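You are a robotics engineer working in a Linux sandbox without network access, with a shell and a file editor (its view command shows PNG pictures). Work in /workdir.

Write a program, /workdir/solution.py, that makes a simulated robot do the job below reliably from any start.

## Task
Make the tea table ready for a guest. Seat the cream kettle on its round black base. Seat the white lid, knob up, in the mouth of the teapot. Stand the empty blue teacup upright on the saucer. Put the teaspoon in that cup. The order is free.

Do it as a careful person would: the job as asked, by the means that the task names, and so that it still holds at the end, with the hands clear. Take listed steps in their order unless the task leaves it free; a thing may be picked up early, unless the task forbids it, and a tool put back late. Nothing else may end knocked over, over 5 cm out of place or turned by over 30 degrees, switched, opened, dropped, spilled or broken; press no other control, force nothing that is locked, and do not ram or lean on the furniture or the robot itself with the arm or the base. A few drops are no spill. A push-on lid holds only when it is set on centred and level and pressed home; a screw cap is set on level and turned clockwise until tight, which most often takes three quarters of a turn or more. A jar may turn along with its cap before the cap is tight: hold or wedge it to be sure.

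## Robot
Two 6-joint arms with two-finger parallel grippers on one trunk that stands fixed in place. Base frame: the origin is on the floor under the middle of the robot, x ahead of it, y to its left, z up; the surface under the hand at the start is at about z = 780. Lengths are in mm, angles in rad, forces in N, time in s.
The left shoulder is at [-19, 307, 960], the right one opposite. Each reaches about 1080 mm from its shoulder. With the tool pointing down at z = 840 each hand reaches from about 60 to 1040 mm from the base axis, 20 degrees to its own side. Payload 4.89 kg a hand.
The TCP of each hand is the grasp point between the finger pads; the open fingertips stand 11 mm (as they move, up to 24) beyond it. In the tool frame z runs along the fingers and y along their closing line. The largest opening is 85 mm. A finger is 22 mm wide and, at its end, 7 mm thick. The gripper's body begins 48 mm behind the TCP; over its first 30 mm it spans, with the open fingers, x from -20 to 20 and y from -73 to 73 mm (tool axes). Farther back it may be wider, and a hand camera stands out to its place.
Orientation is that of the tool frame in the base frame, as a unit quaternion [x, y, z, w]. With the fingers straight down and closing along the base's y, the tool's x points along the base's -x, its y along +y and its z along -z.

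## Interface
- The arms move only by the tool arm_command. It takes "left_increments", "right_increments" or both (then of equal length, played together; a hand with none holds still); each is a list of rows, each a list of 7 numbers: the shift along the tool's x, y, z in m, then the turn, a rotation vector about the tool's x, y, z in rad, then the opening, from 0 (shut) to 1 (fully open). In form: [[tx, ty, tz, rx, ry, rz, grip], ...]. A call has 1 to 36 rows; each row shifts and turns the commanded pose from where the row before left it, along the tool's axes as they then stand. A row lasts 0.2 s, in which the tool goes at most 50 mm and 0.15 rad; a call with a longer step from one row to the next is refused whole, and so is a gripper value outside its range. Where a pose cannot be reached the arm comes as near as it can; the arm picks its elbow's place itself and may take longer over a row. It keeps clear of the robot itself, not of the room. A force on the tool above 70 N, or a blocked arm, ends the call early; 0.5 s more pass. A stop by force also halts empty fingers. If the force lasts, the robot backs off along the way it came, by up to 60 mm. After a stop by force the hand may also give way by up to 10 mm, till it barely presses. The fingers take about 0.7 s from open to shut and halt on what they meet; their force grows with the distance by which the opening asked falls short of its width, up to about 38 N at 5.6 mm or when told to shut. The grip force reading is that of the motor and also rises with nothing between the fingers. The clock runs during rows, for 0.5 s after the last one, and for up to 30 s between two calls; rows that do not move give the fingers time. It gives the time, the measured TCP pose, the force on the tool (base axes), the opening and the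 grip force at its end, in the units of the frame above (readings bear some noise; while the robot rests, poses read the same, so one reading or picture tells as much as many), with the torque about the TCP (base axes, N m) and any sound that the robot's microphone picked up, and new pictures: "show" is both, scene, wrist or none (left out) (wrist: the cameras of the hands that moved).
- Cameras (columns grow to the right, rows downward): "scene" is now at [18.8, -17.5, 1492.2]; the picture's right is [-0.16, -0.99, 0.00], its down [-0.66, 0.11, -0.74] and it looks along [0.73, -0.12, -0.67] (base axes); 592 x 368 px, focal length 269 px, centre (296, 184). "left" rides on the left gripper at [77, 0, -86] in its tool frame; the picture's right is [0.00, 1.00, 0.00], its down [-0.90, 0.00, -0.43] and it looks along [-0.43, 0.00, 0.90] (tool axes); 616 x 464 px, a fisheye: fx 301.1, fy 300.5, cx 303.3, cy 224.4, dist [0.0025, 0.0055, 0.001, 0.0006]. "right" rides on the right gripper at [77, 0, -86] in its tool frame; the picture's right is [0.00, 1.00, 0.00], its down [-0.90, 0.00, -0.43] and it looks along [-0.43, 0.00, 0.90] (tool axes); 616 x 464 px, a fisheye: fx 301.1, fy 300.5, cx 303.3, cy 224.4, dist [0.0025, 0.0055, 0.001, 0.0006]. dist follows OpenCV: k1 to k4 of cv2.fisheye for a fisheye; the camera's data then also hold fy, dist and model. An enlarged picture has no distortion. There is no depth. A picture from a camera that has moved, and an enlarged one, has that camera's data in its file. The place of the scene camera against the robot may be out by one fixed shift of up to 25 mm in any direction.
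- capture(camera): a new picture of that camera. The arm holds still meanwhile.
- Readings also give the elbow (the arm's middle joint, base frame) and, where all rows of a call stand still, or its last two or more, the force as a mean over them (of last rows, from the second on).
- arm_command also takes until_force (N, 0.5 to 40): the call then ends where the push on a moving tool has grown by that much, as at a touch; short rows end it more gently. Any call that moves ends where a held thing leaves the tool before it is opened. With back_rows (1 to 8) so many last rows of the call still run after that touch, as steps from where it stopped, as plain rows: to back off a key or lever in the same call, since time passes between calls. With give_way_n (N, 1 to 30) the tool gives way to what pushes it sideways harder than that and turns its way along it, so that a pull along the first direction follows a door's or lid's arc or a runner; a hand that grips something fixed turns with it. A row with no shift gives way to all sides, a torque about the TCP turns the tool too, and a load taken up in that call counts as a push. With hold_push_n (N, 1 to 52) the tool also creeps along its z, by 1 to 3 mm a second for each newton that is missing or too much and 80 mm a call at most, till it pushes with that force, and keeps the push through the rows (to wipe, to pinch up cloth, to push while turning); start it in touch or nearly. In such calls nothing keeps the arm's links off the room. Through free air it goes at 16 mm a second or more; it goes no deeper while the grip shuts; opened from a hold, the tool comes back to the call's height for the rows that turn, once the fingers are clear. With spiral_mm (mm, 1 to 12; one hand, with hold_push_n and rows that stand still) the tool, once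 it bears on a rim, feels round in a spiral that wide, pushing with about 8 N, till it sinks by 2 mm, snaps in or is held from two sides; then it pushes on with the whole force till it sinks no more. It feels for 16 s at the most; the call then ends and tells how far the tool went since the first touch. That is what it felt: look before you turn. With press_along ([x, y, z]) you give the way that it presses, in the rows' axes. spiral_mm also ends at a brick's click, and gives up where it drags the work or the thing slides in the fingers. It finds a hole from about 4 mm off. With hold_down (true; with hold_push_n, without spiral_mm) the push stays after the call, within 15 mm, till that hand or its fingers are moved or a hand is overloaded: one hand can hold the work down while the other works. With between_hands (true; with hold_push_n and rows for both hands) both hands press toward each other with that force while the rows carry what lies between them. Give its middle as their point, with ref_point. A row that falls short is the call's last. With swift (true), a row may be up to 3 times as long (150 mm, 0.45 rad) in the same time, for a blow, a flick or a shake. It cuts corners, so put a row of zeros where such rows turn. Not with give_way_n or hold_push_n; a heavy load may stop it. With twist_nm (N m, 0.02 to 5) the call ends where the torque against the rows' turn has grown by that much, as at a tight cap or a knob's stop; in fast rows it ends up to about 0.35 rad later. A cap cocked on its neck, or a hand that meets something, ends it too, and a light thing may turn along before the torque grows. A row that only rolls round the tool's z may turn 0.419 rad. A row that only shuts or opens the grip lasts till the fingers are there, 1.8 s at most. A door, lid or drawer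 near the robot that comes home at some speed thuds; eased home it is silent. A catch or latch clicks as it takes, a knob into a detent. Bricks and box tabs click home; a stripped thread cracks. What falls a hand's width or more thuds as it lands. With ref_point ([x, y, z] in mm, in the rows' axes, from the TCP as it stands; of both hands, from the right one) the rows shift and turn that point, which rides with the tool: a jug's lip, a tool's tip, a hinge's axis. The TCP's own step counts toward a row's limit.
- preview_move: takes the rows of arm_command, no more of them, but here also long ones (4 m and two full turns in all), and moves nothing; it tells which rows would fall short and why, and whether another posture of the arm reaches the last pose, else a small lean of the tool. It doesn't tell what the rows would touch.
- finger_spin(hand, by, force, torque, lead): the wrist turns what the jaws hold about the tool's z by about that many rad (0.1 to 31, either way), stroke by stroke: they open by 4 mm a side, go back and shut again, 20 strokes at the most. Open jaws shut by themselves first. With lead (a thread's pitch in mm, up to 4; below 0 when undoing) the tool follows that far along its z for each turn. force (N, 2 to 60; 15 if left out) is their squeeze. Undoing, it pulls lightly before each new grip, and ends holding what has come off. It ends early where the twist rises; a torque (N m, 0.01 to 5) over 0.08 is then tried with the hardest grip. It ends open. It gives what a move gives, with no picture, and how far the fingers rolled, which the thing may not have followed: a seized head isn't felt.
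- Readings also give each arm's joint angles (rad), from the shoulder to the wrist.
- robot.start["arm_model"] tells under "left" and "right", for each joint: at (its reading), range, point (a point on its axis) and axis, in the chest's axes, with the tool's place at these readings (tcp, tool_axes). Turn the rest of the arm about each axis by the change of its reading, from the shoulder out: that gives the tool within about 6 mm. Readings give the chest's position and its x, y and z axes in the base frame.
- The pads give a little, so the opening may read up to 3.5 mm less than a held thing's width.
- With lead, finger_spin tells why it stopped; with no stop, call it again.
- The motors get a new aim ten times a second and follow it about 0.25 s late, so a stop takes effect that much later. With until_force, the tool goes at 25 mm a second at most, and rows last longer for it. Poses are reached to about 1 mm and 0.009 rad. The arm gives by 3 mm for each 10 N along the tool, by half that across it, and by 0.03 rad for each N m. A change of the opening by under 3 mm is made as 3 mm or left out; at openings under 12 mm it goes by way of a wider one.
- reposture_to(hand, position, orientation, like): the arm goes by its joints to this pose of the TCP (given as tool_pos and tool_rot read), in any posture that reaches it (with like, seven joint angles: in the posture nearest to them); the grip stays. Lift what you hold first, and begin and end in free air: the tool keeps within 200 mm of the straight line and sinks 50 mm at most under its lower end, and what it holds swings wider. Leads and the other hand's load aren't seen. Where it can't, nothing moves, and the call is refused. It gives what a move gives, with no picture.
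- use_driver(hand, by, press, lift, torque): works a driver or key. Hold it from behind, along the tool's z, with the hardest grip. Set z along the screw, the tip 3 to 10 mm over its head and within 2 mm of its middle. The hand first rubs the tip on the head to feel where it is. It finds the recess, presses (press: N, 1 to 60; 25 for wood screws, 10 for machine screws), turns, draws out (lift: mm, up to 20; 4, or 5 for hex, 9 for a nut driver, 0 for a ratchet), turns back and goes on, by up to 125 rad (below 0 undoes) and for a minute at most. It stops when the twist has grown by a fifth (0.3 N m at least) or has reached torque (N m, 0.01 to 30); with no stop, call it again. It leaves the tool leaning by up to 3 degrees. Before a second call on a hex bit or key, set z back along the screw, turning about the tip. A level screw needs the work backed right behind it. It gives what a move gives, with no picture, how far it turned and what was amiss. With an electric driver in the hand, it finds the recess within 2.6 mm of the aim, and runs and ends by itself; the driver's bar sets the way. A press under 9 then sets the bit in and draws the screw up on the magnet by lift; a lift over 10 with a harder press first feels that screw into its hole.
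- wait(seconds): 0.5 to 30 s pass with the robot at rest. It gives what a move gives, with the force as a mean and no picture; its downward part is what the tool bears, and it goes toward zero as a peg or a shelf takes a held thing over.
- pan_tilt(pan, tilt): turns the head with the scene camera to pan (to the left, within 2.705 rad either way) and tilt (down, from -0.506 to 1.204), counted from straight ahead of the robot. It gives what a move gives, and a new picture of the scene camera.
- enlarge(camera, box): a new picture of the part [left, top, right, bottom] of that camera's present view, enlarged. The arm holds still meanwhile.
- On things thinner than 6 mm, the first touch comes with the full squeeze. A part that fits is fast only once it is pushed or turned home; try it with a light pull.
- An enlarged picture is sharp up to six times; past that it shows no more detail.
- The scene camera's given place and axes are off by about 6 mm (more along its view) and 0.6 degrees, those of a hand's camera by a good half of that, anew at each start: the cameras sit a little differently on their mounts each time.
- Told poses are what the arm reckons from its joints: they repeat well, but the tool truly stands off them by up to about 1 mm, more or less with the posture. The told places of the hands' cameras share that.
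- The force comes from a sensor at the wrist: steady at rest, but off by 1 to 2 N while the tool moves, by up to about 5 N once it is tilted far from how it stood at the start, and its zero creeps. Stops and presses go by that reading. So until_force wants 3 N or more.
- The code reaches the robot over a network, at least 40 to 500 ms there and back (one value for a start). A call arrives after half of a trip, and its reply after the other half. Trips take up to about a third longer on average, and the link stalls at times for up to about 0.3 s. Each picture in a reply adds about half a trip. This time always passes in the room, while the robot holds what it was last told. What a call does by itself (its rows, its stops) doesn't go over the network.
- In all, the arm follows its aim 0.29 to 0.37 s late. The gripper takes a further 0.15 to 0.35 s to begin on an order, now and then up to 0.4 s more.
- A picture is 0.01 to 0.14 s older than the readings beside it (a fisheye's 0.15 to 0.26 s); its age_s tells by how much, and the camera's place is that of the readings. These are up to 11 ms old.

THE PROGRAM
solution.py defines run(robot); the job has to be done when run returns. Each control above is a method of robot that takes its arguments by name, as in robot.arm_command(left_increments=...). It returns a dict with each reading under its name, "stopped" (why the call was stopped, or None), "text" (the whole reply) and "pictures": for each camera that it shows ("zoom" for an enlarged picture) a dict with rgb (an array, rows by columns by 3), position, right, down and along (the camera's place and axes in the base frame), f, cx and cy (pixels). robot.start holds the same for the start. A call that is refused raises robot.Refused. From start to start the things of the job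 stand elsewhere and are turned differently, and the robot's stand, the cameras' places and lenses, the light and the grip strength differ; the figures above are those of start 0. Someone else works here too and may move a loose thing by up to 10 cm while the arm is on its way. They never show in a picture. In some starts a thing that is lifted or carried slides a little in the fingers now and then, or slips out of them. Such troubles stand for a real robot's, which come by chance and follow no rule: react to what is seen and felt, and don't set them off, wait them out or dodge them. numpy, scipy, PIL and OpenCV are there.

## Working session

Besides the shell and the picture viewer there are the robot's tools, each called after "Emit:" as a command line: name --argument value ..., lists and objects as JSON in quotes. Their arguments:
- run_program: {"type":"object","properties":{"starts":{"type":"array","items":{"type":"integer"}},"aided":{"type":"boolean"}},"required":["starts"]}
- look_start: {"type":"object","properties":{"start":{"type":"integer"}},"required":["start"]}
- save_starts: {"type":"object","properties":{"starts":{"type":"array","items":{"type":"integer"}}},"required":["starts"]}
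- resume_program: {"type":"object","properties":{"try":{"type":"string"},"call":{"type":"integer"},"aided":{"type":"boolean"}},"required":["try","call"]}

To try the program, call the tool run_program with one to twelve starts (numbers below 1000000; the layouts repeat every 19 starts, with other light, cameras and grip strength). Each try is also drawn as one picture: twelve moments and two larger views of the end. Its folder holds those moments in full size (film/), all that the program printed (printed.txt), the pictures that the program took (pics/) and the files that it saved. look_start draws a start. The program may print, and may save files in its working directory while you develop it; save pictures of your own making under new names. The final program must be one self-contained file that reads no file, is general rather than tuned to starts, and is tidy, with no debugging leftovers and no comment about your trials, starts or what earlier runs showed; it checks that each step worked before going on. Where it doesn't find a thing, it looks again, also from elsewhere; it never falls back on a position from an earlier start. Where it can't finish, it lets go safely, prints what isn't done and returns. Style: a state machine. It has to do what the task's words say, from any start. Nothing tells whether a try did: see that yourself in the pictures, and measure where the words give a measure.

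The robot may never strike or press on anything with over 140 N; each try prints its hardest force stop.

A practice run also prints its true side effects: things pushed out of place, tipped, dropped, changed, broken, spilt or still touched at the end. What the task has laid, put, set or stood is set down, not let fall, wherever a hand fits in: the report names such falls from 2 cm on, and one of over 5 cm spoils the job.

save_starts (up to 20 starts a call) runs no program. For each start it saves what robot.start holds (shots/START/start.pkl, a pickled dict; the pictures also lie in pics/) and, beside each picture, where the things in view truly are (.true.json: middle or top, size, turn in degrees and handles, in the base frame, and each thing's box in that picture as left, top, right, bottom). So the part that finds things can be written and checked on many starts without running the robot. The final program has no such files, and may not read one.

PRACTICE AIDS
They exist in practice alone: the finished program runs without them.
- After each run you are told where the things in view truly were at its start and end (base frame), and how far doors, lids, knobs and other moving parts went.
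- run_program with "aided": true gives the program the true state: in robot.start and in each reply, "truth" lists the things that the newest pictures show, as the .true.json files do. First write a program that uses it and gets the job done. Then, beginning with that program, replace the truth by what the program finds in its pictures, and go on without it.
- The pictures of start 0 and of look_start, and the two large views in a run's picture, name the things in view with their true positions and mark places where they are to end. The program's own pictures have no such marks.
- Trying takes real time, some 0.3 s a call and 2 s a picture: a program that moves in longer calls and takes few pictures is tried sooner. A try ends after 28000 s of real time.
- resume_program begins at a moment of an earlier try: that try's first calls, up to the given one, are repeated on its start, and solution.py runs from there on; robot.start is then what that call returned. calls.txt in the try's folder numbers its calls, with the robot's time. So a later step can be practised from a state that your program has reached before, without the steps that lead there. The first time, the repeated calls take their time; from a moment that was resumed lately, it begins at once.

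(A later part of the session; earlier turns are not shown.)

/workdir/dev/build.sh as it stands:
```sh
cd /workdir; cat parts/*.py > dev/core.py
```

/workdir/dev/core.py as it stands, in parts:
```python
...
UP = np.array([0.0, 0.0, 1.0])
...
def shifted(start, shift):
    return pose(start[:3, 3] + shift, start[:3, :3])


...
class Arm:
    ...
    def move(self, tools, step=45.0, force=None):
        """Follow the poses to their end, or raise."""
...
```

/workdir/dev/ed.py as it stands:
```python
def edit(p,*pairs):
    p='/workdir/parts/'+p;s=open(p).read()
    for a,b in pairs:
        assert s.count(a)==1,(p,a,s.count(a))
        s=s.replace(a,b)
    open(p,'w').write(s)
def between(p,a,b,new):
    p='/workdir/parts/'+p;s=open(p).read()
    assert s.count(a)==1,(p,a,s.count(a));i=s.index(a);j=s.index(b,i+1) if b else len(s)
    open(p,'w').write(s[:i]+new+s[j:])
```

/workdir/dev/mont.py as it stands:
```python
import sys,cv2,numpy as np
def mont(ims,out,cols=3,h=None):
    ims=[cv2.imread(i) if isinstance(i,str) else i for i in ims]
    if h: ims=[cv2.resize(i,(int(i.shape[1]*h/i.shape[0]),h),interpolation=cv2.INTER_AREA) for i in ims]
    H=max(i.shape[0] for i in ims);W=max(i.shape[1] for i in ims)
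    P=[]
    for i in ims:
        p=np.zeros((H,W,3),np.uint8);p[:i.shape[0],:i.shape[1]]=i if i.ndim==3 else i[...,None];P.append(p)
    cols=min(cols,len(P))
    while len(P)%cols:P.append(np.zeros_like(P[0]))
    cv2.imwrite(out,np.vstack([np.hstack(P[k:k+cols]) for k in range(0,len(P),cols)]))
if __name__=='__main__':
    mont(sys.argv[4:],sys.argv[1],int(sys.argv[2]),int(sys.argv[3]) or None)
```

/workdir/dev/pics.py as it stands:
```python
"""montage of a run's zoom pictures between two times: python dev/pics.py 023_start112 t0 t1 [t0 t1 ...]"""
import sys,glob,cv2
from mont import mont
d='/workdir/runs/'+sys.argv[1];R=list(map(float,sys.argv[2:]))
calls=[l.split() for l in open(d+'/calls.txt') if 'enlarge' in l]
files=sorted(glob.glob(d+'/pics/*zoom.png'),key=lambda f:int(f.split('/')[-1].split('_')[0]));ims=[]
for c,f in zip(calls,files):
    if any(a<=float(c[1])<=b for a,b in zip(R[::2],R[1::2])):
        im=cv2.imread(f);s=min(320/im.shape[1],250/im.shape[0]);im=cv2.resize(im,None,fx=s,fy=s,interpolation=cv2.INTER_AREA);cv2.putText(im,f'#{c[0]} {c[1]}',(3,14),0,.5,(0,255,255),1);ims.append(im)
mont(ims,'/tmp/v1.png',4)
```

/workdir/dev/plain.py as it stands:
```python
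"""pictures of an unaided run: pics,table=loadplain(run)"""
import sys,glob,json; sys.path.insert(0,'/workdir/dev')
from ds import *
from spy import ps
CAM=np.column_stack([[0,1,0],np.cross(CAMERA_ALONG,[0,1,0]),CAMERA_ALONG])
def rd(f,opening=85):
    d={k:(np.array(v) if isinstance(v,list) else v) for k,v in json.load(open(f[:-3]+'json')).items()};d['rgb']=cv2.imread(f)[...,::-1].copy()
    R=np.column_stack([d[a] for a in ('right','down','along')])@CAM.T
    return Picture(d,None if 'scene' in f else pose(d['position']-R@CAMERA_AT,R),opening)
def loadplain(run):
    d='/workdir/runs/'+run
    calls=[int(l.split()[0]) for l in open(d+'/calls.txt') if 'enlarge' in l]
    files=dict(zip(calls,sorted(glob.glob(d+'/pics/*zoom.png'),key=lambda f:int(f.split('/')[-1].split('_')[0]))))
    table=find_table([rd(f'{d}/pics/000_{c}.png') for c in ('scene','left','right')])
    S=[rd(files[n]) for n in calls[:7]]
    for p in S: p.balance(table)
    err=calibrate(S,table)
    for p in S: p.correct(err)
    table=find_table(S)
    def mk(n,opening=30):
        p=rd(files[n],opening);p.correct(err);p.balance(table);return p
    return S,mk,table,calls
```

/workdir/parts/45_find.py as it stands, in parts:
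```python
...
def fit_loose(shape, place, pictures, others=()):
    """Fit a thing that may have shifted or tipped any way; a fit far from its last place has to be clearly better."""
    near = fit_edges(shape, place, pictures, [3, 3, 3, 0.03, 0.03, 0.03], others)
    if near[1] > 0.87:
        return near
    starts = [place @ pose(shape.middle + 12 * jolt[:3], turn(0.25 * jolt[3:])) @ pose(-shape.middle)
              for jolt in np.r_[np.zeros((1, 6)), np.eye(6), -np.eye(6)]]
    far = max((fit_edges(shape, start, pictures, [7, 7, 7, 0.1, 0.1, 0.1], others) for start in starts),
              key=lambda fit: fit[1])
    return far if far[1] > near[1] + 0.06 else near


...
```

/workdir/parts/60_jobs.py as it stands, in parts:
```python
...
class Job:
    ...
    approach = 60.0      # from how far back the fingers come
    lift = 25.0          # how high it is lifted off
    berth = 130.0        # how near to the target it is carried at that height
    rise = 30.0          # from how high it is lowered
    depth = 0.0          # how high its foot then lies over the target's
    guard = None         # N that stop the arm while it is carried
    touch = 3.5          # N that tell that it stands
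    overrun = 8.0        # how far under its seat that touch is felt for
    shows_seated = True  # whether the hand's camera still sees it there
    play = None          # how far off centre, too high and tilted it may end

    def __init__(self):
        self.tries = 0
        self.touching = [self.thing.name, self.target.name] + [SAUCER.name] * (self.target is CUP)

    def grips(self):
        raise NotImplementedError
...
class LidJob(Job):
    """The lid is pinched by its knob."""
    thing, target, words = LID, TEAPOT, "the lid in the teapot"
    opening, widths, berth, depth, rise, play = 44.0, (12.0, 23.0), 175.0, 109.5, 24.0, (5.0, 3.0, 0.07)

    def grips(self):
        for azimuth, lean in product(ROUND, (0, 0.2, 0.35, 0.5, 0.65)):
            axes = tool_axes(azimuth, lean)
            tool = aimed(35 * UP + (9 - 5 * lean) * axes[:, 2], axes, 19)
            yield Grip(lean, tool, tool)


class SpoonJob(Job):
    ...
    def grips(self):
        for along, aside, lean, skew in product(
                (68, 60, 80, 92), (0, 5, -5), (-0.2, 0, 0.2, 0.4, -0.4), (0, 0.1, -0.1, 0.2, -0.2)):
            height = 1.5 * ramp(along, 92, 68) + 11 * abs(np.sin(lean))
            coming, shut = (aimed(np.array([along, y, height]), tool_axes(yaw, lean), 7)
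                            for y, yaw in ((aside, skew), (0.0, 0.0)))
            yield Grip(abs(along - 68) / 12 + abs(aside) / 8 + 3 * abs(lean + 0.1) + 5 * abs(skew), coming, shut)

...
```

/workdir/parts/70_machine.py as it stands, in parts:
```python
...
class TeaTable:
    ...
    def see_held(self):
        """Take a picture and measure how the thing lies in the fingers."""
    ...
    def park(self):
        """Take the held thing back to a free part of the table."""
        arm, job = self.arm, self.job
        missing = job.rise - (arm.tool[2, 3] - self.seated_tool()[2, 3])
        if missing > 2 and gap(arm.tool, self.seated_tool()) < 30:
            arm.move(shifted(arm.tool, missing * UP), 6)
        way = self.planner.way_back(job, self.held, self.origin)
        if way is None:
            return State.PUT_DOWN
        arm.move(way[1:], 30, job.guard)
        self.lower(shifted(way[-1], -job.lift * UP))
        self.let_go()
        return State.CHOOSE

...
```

View /tmp/v1.png

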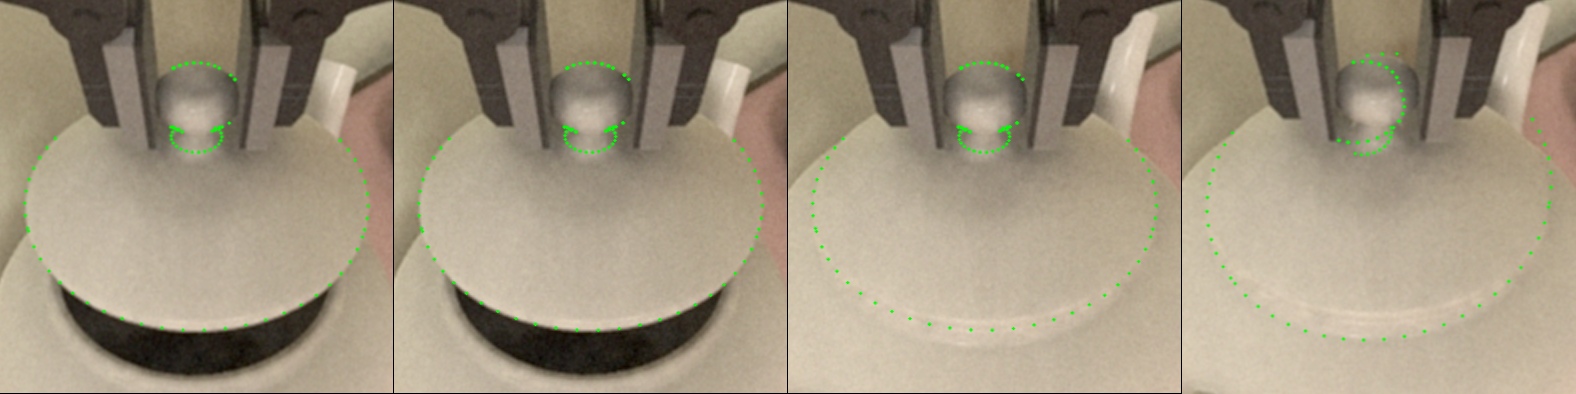

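```bash
cd /workdir; cat > /tmp/e1.py <<'E'
from ed import *
edit('45_find.py',('near[1] + 0.06','near[1] + 0.08'))
edit('60_jobs.py',('''    opening, widths, berth, depth, rise, play = 44.0, (12.0, 23.0), 175.0, 109.5, 24.0, (5.0, 3.0, 0.07)
''','''    opening, widths, berth, depth, rise = 44.0, (12.0, 23.0), 175.0, 109.5, 24.0
    shows_seated, play = False, (5.0, 3.0, 0.07)
'''),('abs(aside) / 8 + 3 * abs(lean + 0.1) + 5 * abs(skew)','abs(aside) / 3 + 3 * abs(lean + 0.1) + 18 * abs(skew)'),
("# whether the hand's camera still sees it there","# whether the hand's camera can still make it out there"))
edit('70_machine.py',('''            arm.move(shifted(arm.tool, missing * UP), 6)
''','''            arm.move(shifted(arm.tool, missing * UP), 6)
            self.see_held()
'''))
E
PYTHONPATH=dev python /tmp/e1.py; sh dev/build.sh; cd dev; python pics.py 029_start309 45 135; awk '$2>45 && $2<135' ../runs/029_start309/calls.txt | sed 's/ s arm_command/a/;s/ s wait/w/;s/ s enlarge/E/' | tr '\n' ';' | cut -c1-1500; echo; awk '$2>40' ../runs/029_start305/calls.txt | awk '/enlarge/{printf "E%s ",$2} /arm_command/{printf "a"} /repost/{printf "R"}'
```

```text
23 48.5a;24 49.7w;25 49.9E;26 52.8a;27 54.0w;28 54.1E;29 56.8a;30 59.5a;31 60.7w;32 60.9E;33 63.0a;34 64.2w;35 64.4E;36 67.5a;37 68.7w;38 68.9E;39 70.7a;40 73.9a;41 75.1w;42 75.2E;43 79.2a;44 80.2a;45 81.2a;46 83.0a;47 85.2a;48 86.4w;49 86.5E;50 89.5a;51 90.7w;52 90.9E;53 94.6a;54 95.7w;55 95.9E;56 97.2a;57 99.4a;58 100.4a;59 103.9a;60 105.2w;61 105.4E;62 107.0w;63 107.1E;64 108.6a;65 110.2a;66 113.4a;67 116.3a;68 117.4w;69 117.6E;70 120.4a;71 121.5w;72 121.7E;73 124.0a;74 127.0a;75 128.2w;76 128.3E;77 132.3a;78 134.1a;

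aE51.3 aE55.8 aaE62.7 aaaaE74.8 aE79.4 aaE85.2 aaaaaE97.7 aE101.5 aE105.6 aaaE114.5 aaaE123.9 aE128.3 aE132.6 aaE140.1 aaaaE151.1 aE154.8 aE160.2 aaaaaaaaE180.8 aE186.0 aE191.2 aaE199.2 aaaaaE211.6 aE216.4 aE221.5 aaaaaE231.8 aaaE241.2 aE247.2 aE252.9 aaE260.8 aaaaaaaaaE289.6 aE294.6 aaRaE309.4 aaaaaE325.0 aE331.8 aE341.8 aaaaE351.8 aaaRaE372.8 aE377.9 aE380.7 aE385.3 aE390.0 a
```

View /tmp/v1.png

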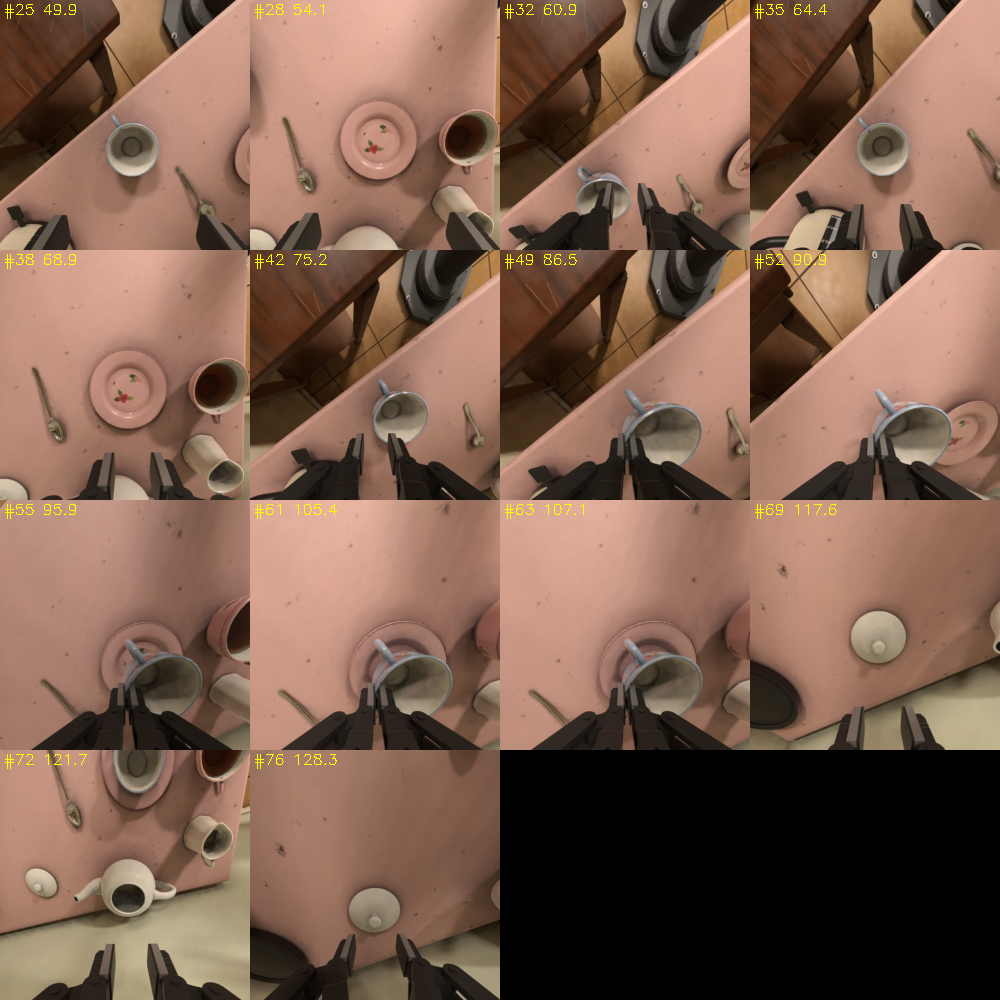

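```bash
cd /workdir/dev; python pics.py 029_start305 50 90; cp /tmp/v1.png /tmp/a.png; python pics.py 029_start301 222 345; cp /tmp/v1.png /tmp/b.png;  python pics.py 029_start308 265 425; python -c "
import cv2,numpy as np
cv2.imwrite('/tmp/v1.png',np.vstack([cv2.imread(f)[:,:1000] for f in ('/tmp/a.png','/tmp/b.png','/tmp/v1.png')]))"; for s in 301 308; do awk '$2>215 && $2<430' ../runs/029_start$s/calls.txt | awk '/enlarge/{printf "E%s ",$2} /arm_command/{printf "a"} /repost/{printf "R"}'; echo; done;  awk '$2>235 && $2<300' ../runs/029_start301/calls.txt | sed 's/ s arm_command/a/;s/ s wait/w/;s/ s enlarge/E/' | tr '\n' ';'
```

```text
aaaE222.1 aE226.9 aE231.5 aaE239.0 aaaaaaaaaaaaaE285.4 aE289.7 aaRaE303.7 aaaaaE318.2 aE323.9 aE334.6 aaaE342.9 aaaRaE362.1 aE366.7 aE371.8 aE378.8 aE383.2 aE387.1 aE390.4 aE394.1 aE407.2 aE410.5 aaE419.6 aaaaa
aE219.2 aE223.7 aaE229.4 aaaaaaE247.0 aE251.1 aaRaE264.4 aaaaaE278.8 aE282.5 aaaaaRaE305.1 aE309.3 aaRaE322.5 aaaE334.8 aaaaRaE358.3 aE362.3 aaRaE375.5 aaaaaE389.7 aE400.8 aaaaaE410.7 aaaRa
139 235.1a;140 237.8a;141 238.9w;142 239.0E;143 243.1a;144 244.0a;145 244.9a;146 247.1a;147 255.0a;148 263.0a;149 269.6a;150 272.3a;151 273.7a;152 275.0a;153 276.1a;154 279.2a;155 284.2a;156 285.3w;157 285.4E;158 288.5a;159 289.6w;160 289.7E;161 291.6a;162 294.8a;163 299.7 s reposture_to;
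```

View /tmp/v1.png

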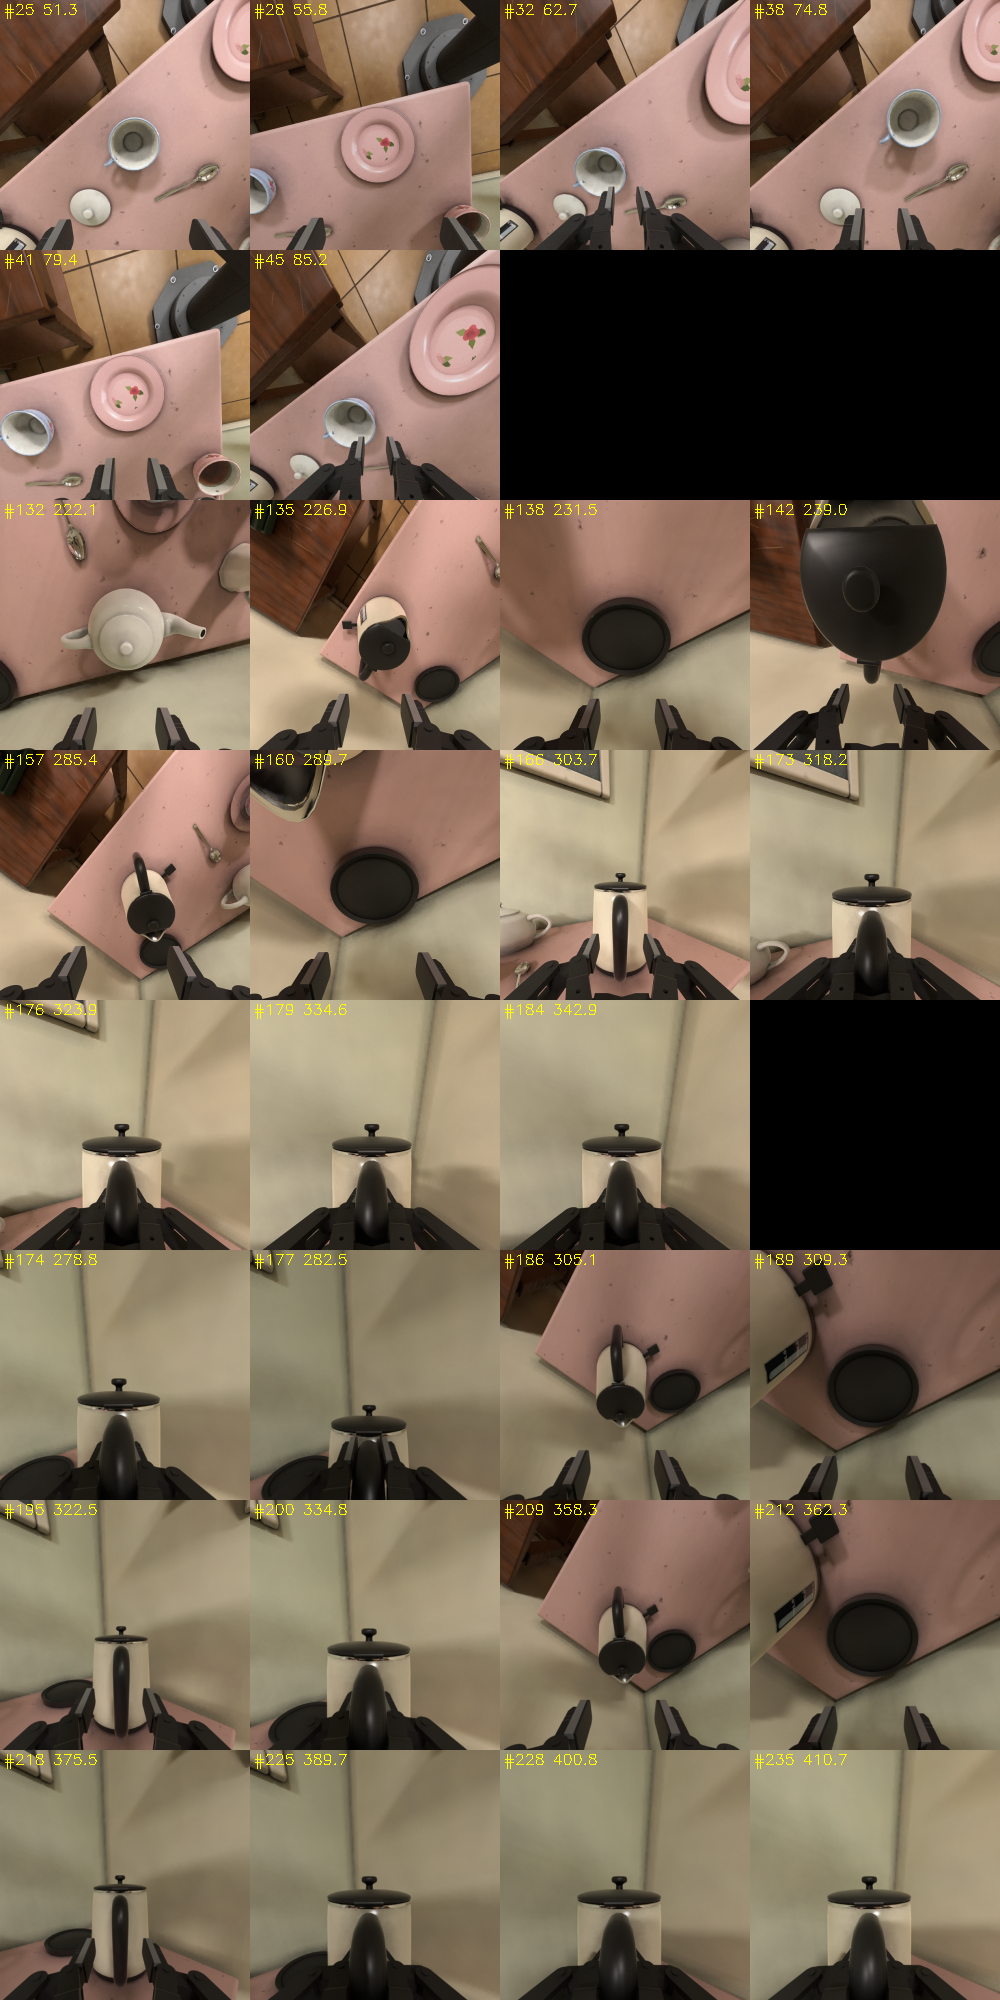

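```bash
cd /workdir; sh dev/build.sh; cp dev/core.py solution.py; cp dev/core.py dev/solution_030.py; awk 'length>120' solution.py; OMP_NUM_THREADS=1 timeout 500 python dev/sim.py 0 19 spoon | cut -c1-150
```

```text
L0 seed 0 spoon OK calls 127 rows 871 cpu 4 cup:345@35 spoon:133@127 lid:176@134 turn kettle:193@42 
L1 seed 1 spoon OK calls 127 rows 809 cpu 3 cup:133@35 spoon:134@127 lid:184@134 turn kettle:194@42 
L2 seed 2 spoon OK calls 127 rows 808 cpu 4 cup:135@35 spoon:123@127 lid:178@134 turn kettle:199@42 
L3 seed 3 spoon OK calls 125 rows 772 cpu 3 cup:137@35 spoon:131@124 lid:183@134 turn kettle:192@42 
L4 seed 4 spoon OK calls 126 rows 779 cpu 3 cup:130@35 spoon:158@127 lid:177@134 turn kettle:194@42 
L5 seed 5 spoon OK calls 127 rows 847 cpu 3 cup:132@35 spoon:134@127 lid:175@134 turn kettle:197@42 
L6 seed 6 spoon OK calls 126 rows 833 cpu 3 cup:133@35 spoon:140@127 lid:179@134 turn kettle:194@42 
L7 seed 7 spoon OK calls 114 rows 729 cpu 3 cup:146@35 spoon:132@126 lid:186@133 kettle:211@42 
L8 seed 8 spoon OK calls 125 rows 839 cpu 4 cup:136@35 spoon:144@124 lid:190@133 turn kettle:199@42 
L9 seed 9 spoon OK calls 126 rows 807 cpu 4 cup:134@35 spoon:132@127 lid:182@134 turn kettle:190@42 
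L10 seed 10 spoon OK calls 114 rows 710 cpu 2 cup:137@35 spoon:144@134 lid:175@134 kettle:194@42 
L11 seed 11 spoon OK calls 113 rows 695 cpu 2 cup:140@35 spoon:131@124 lid:217@134 kettle:200@42 
L12 seed 12 spoon OK calls 129 rows 888 cpu 5 cup:134@35 spoon:133@124 lid:176@134 turn kettle:194@42 
L13 seed 13 spoon OK calls 114 rows 748 cpu 2 cup:136@35 spoon:164@145 lid:175@133 kettle:193@42 
L14 seed 14 spoon OK calls 139 rows 991 cpu 10 cup:138@35 spoon:330@134 lid:183@134 turn turn kettle:193@42 
L15 seed 15 spoon OK calls 127 rows 834 cpu 4 cup:290@35 spoon:135@127 lid:178@133 turn kettle:193@42 
L16 seed 16 spoon OK calls 128 rows 903 cpu 5 cup:143@35 spoon:135@127 lid:176@134 turn kettle:191@42 
L17 seed 17 spoon OK calls 125 rows 802 cpu 4 cup:140@35 spoon:141@127 lid:171@134 turn kettle:192@42 
L18 seed 18 spoon OK calls 114 rows 756 cpu 2 cup:137@35 spoon:133@127 lid:177@134 kettle:192@42 
```

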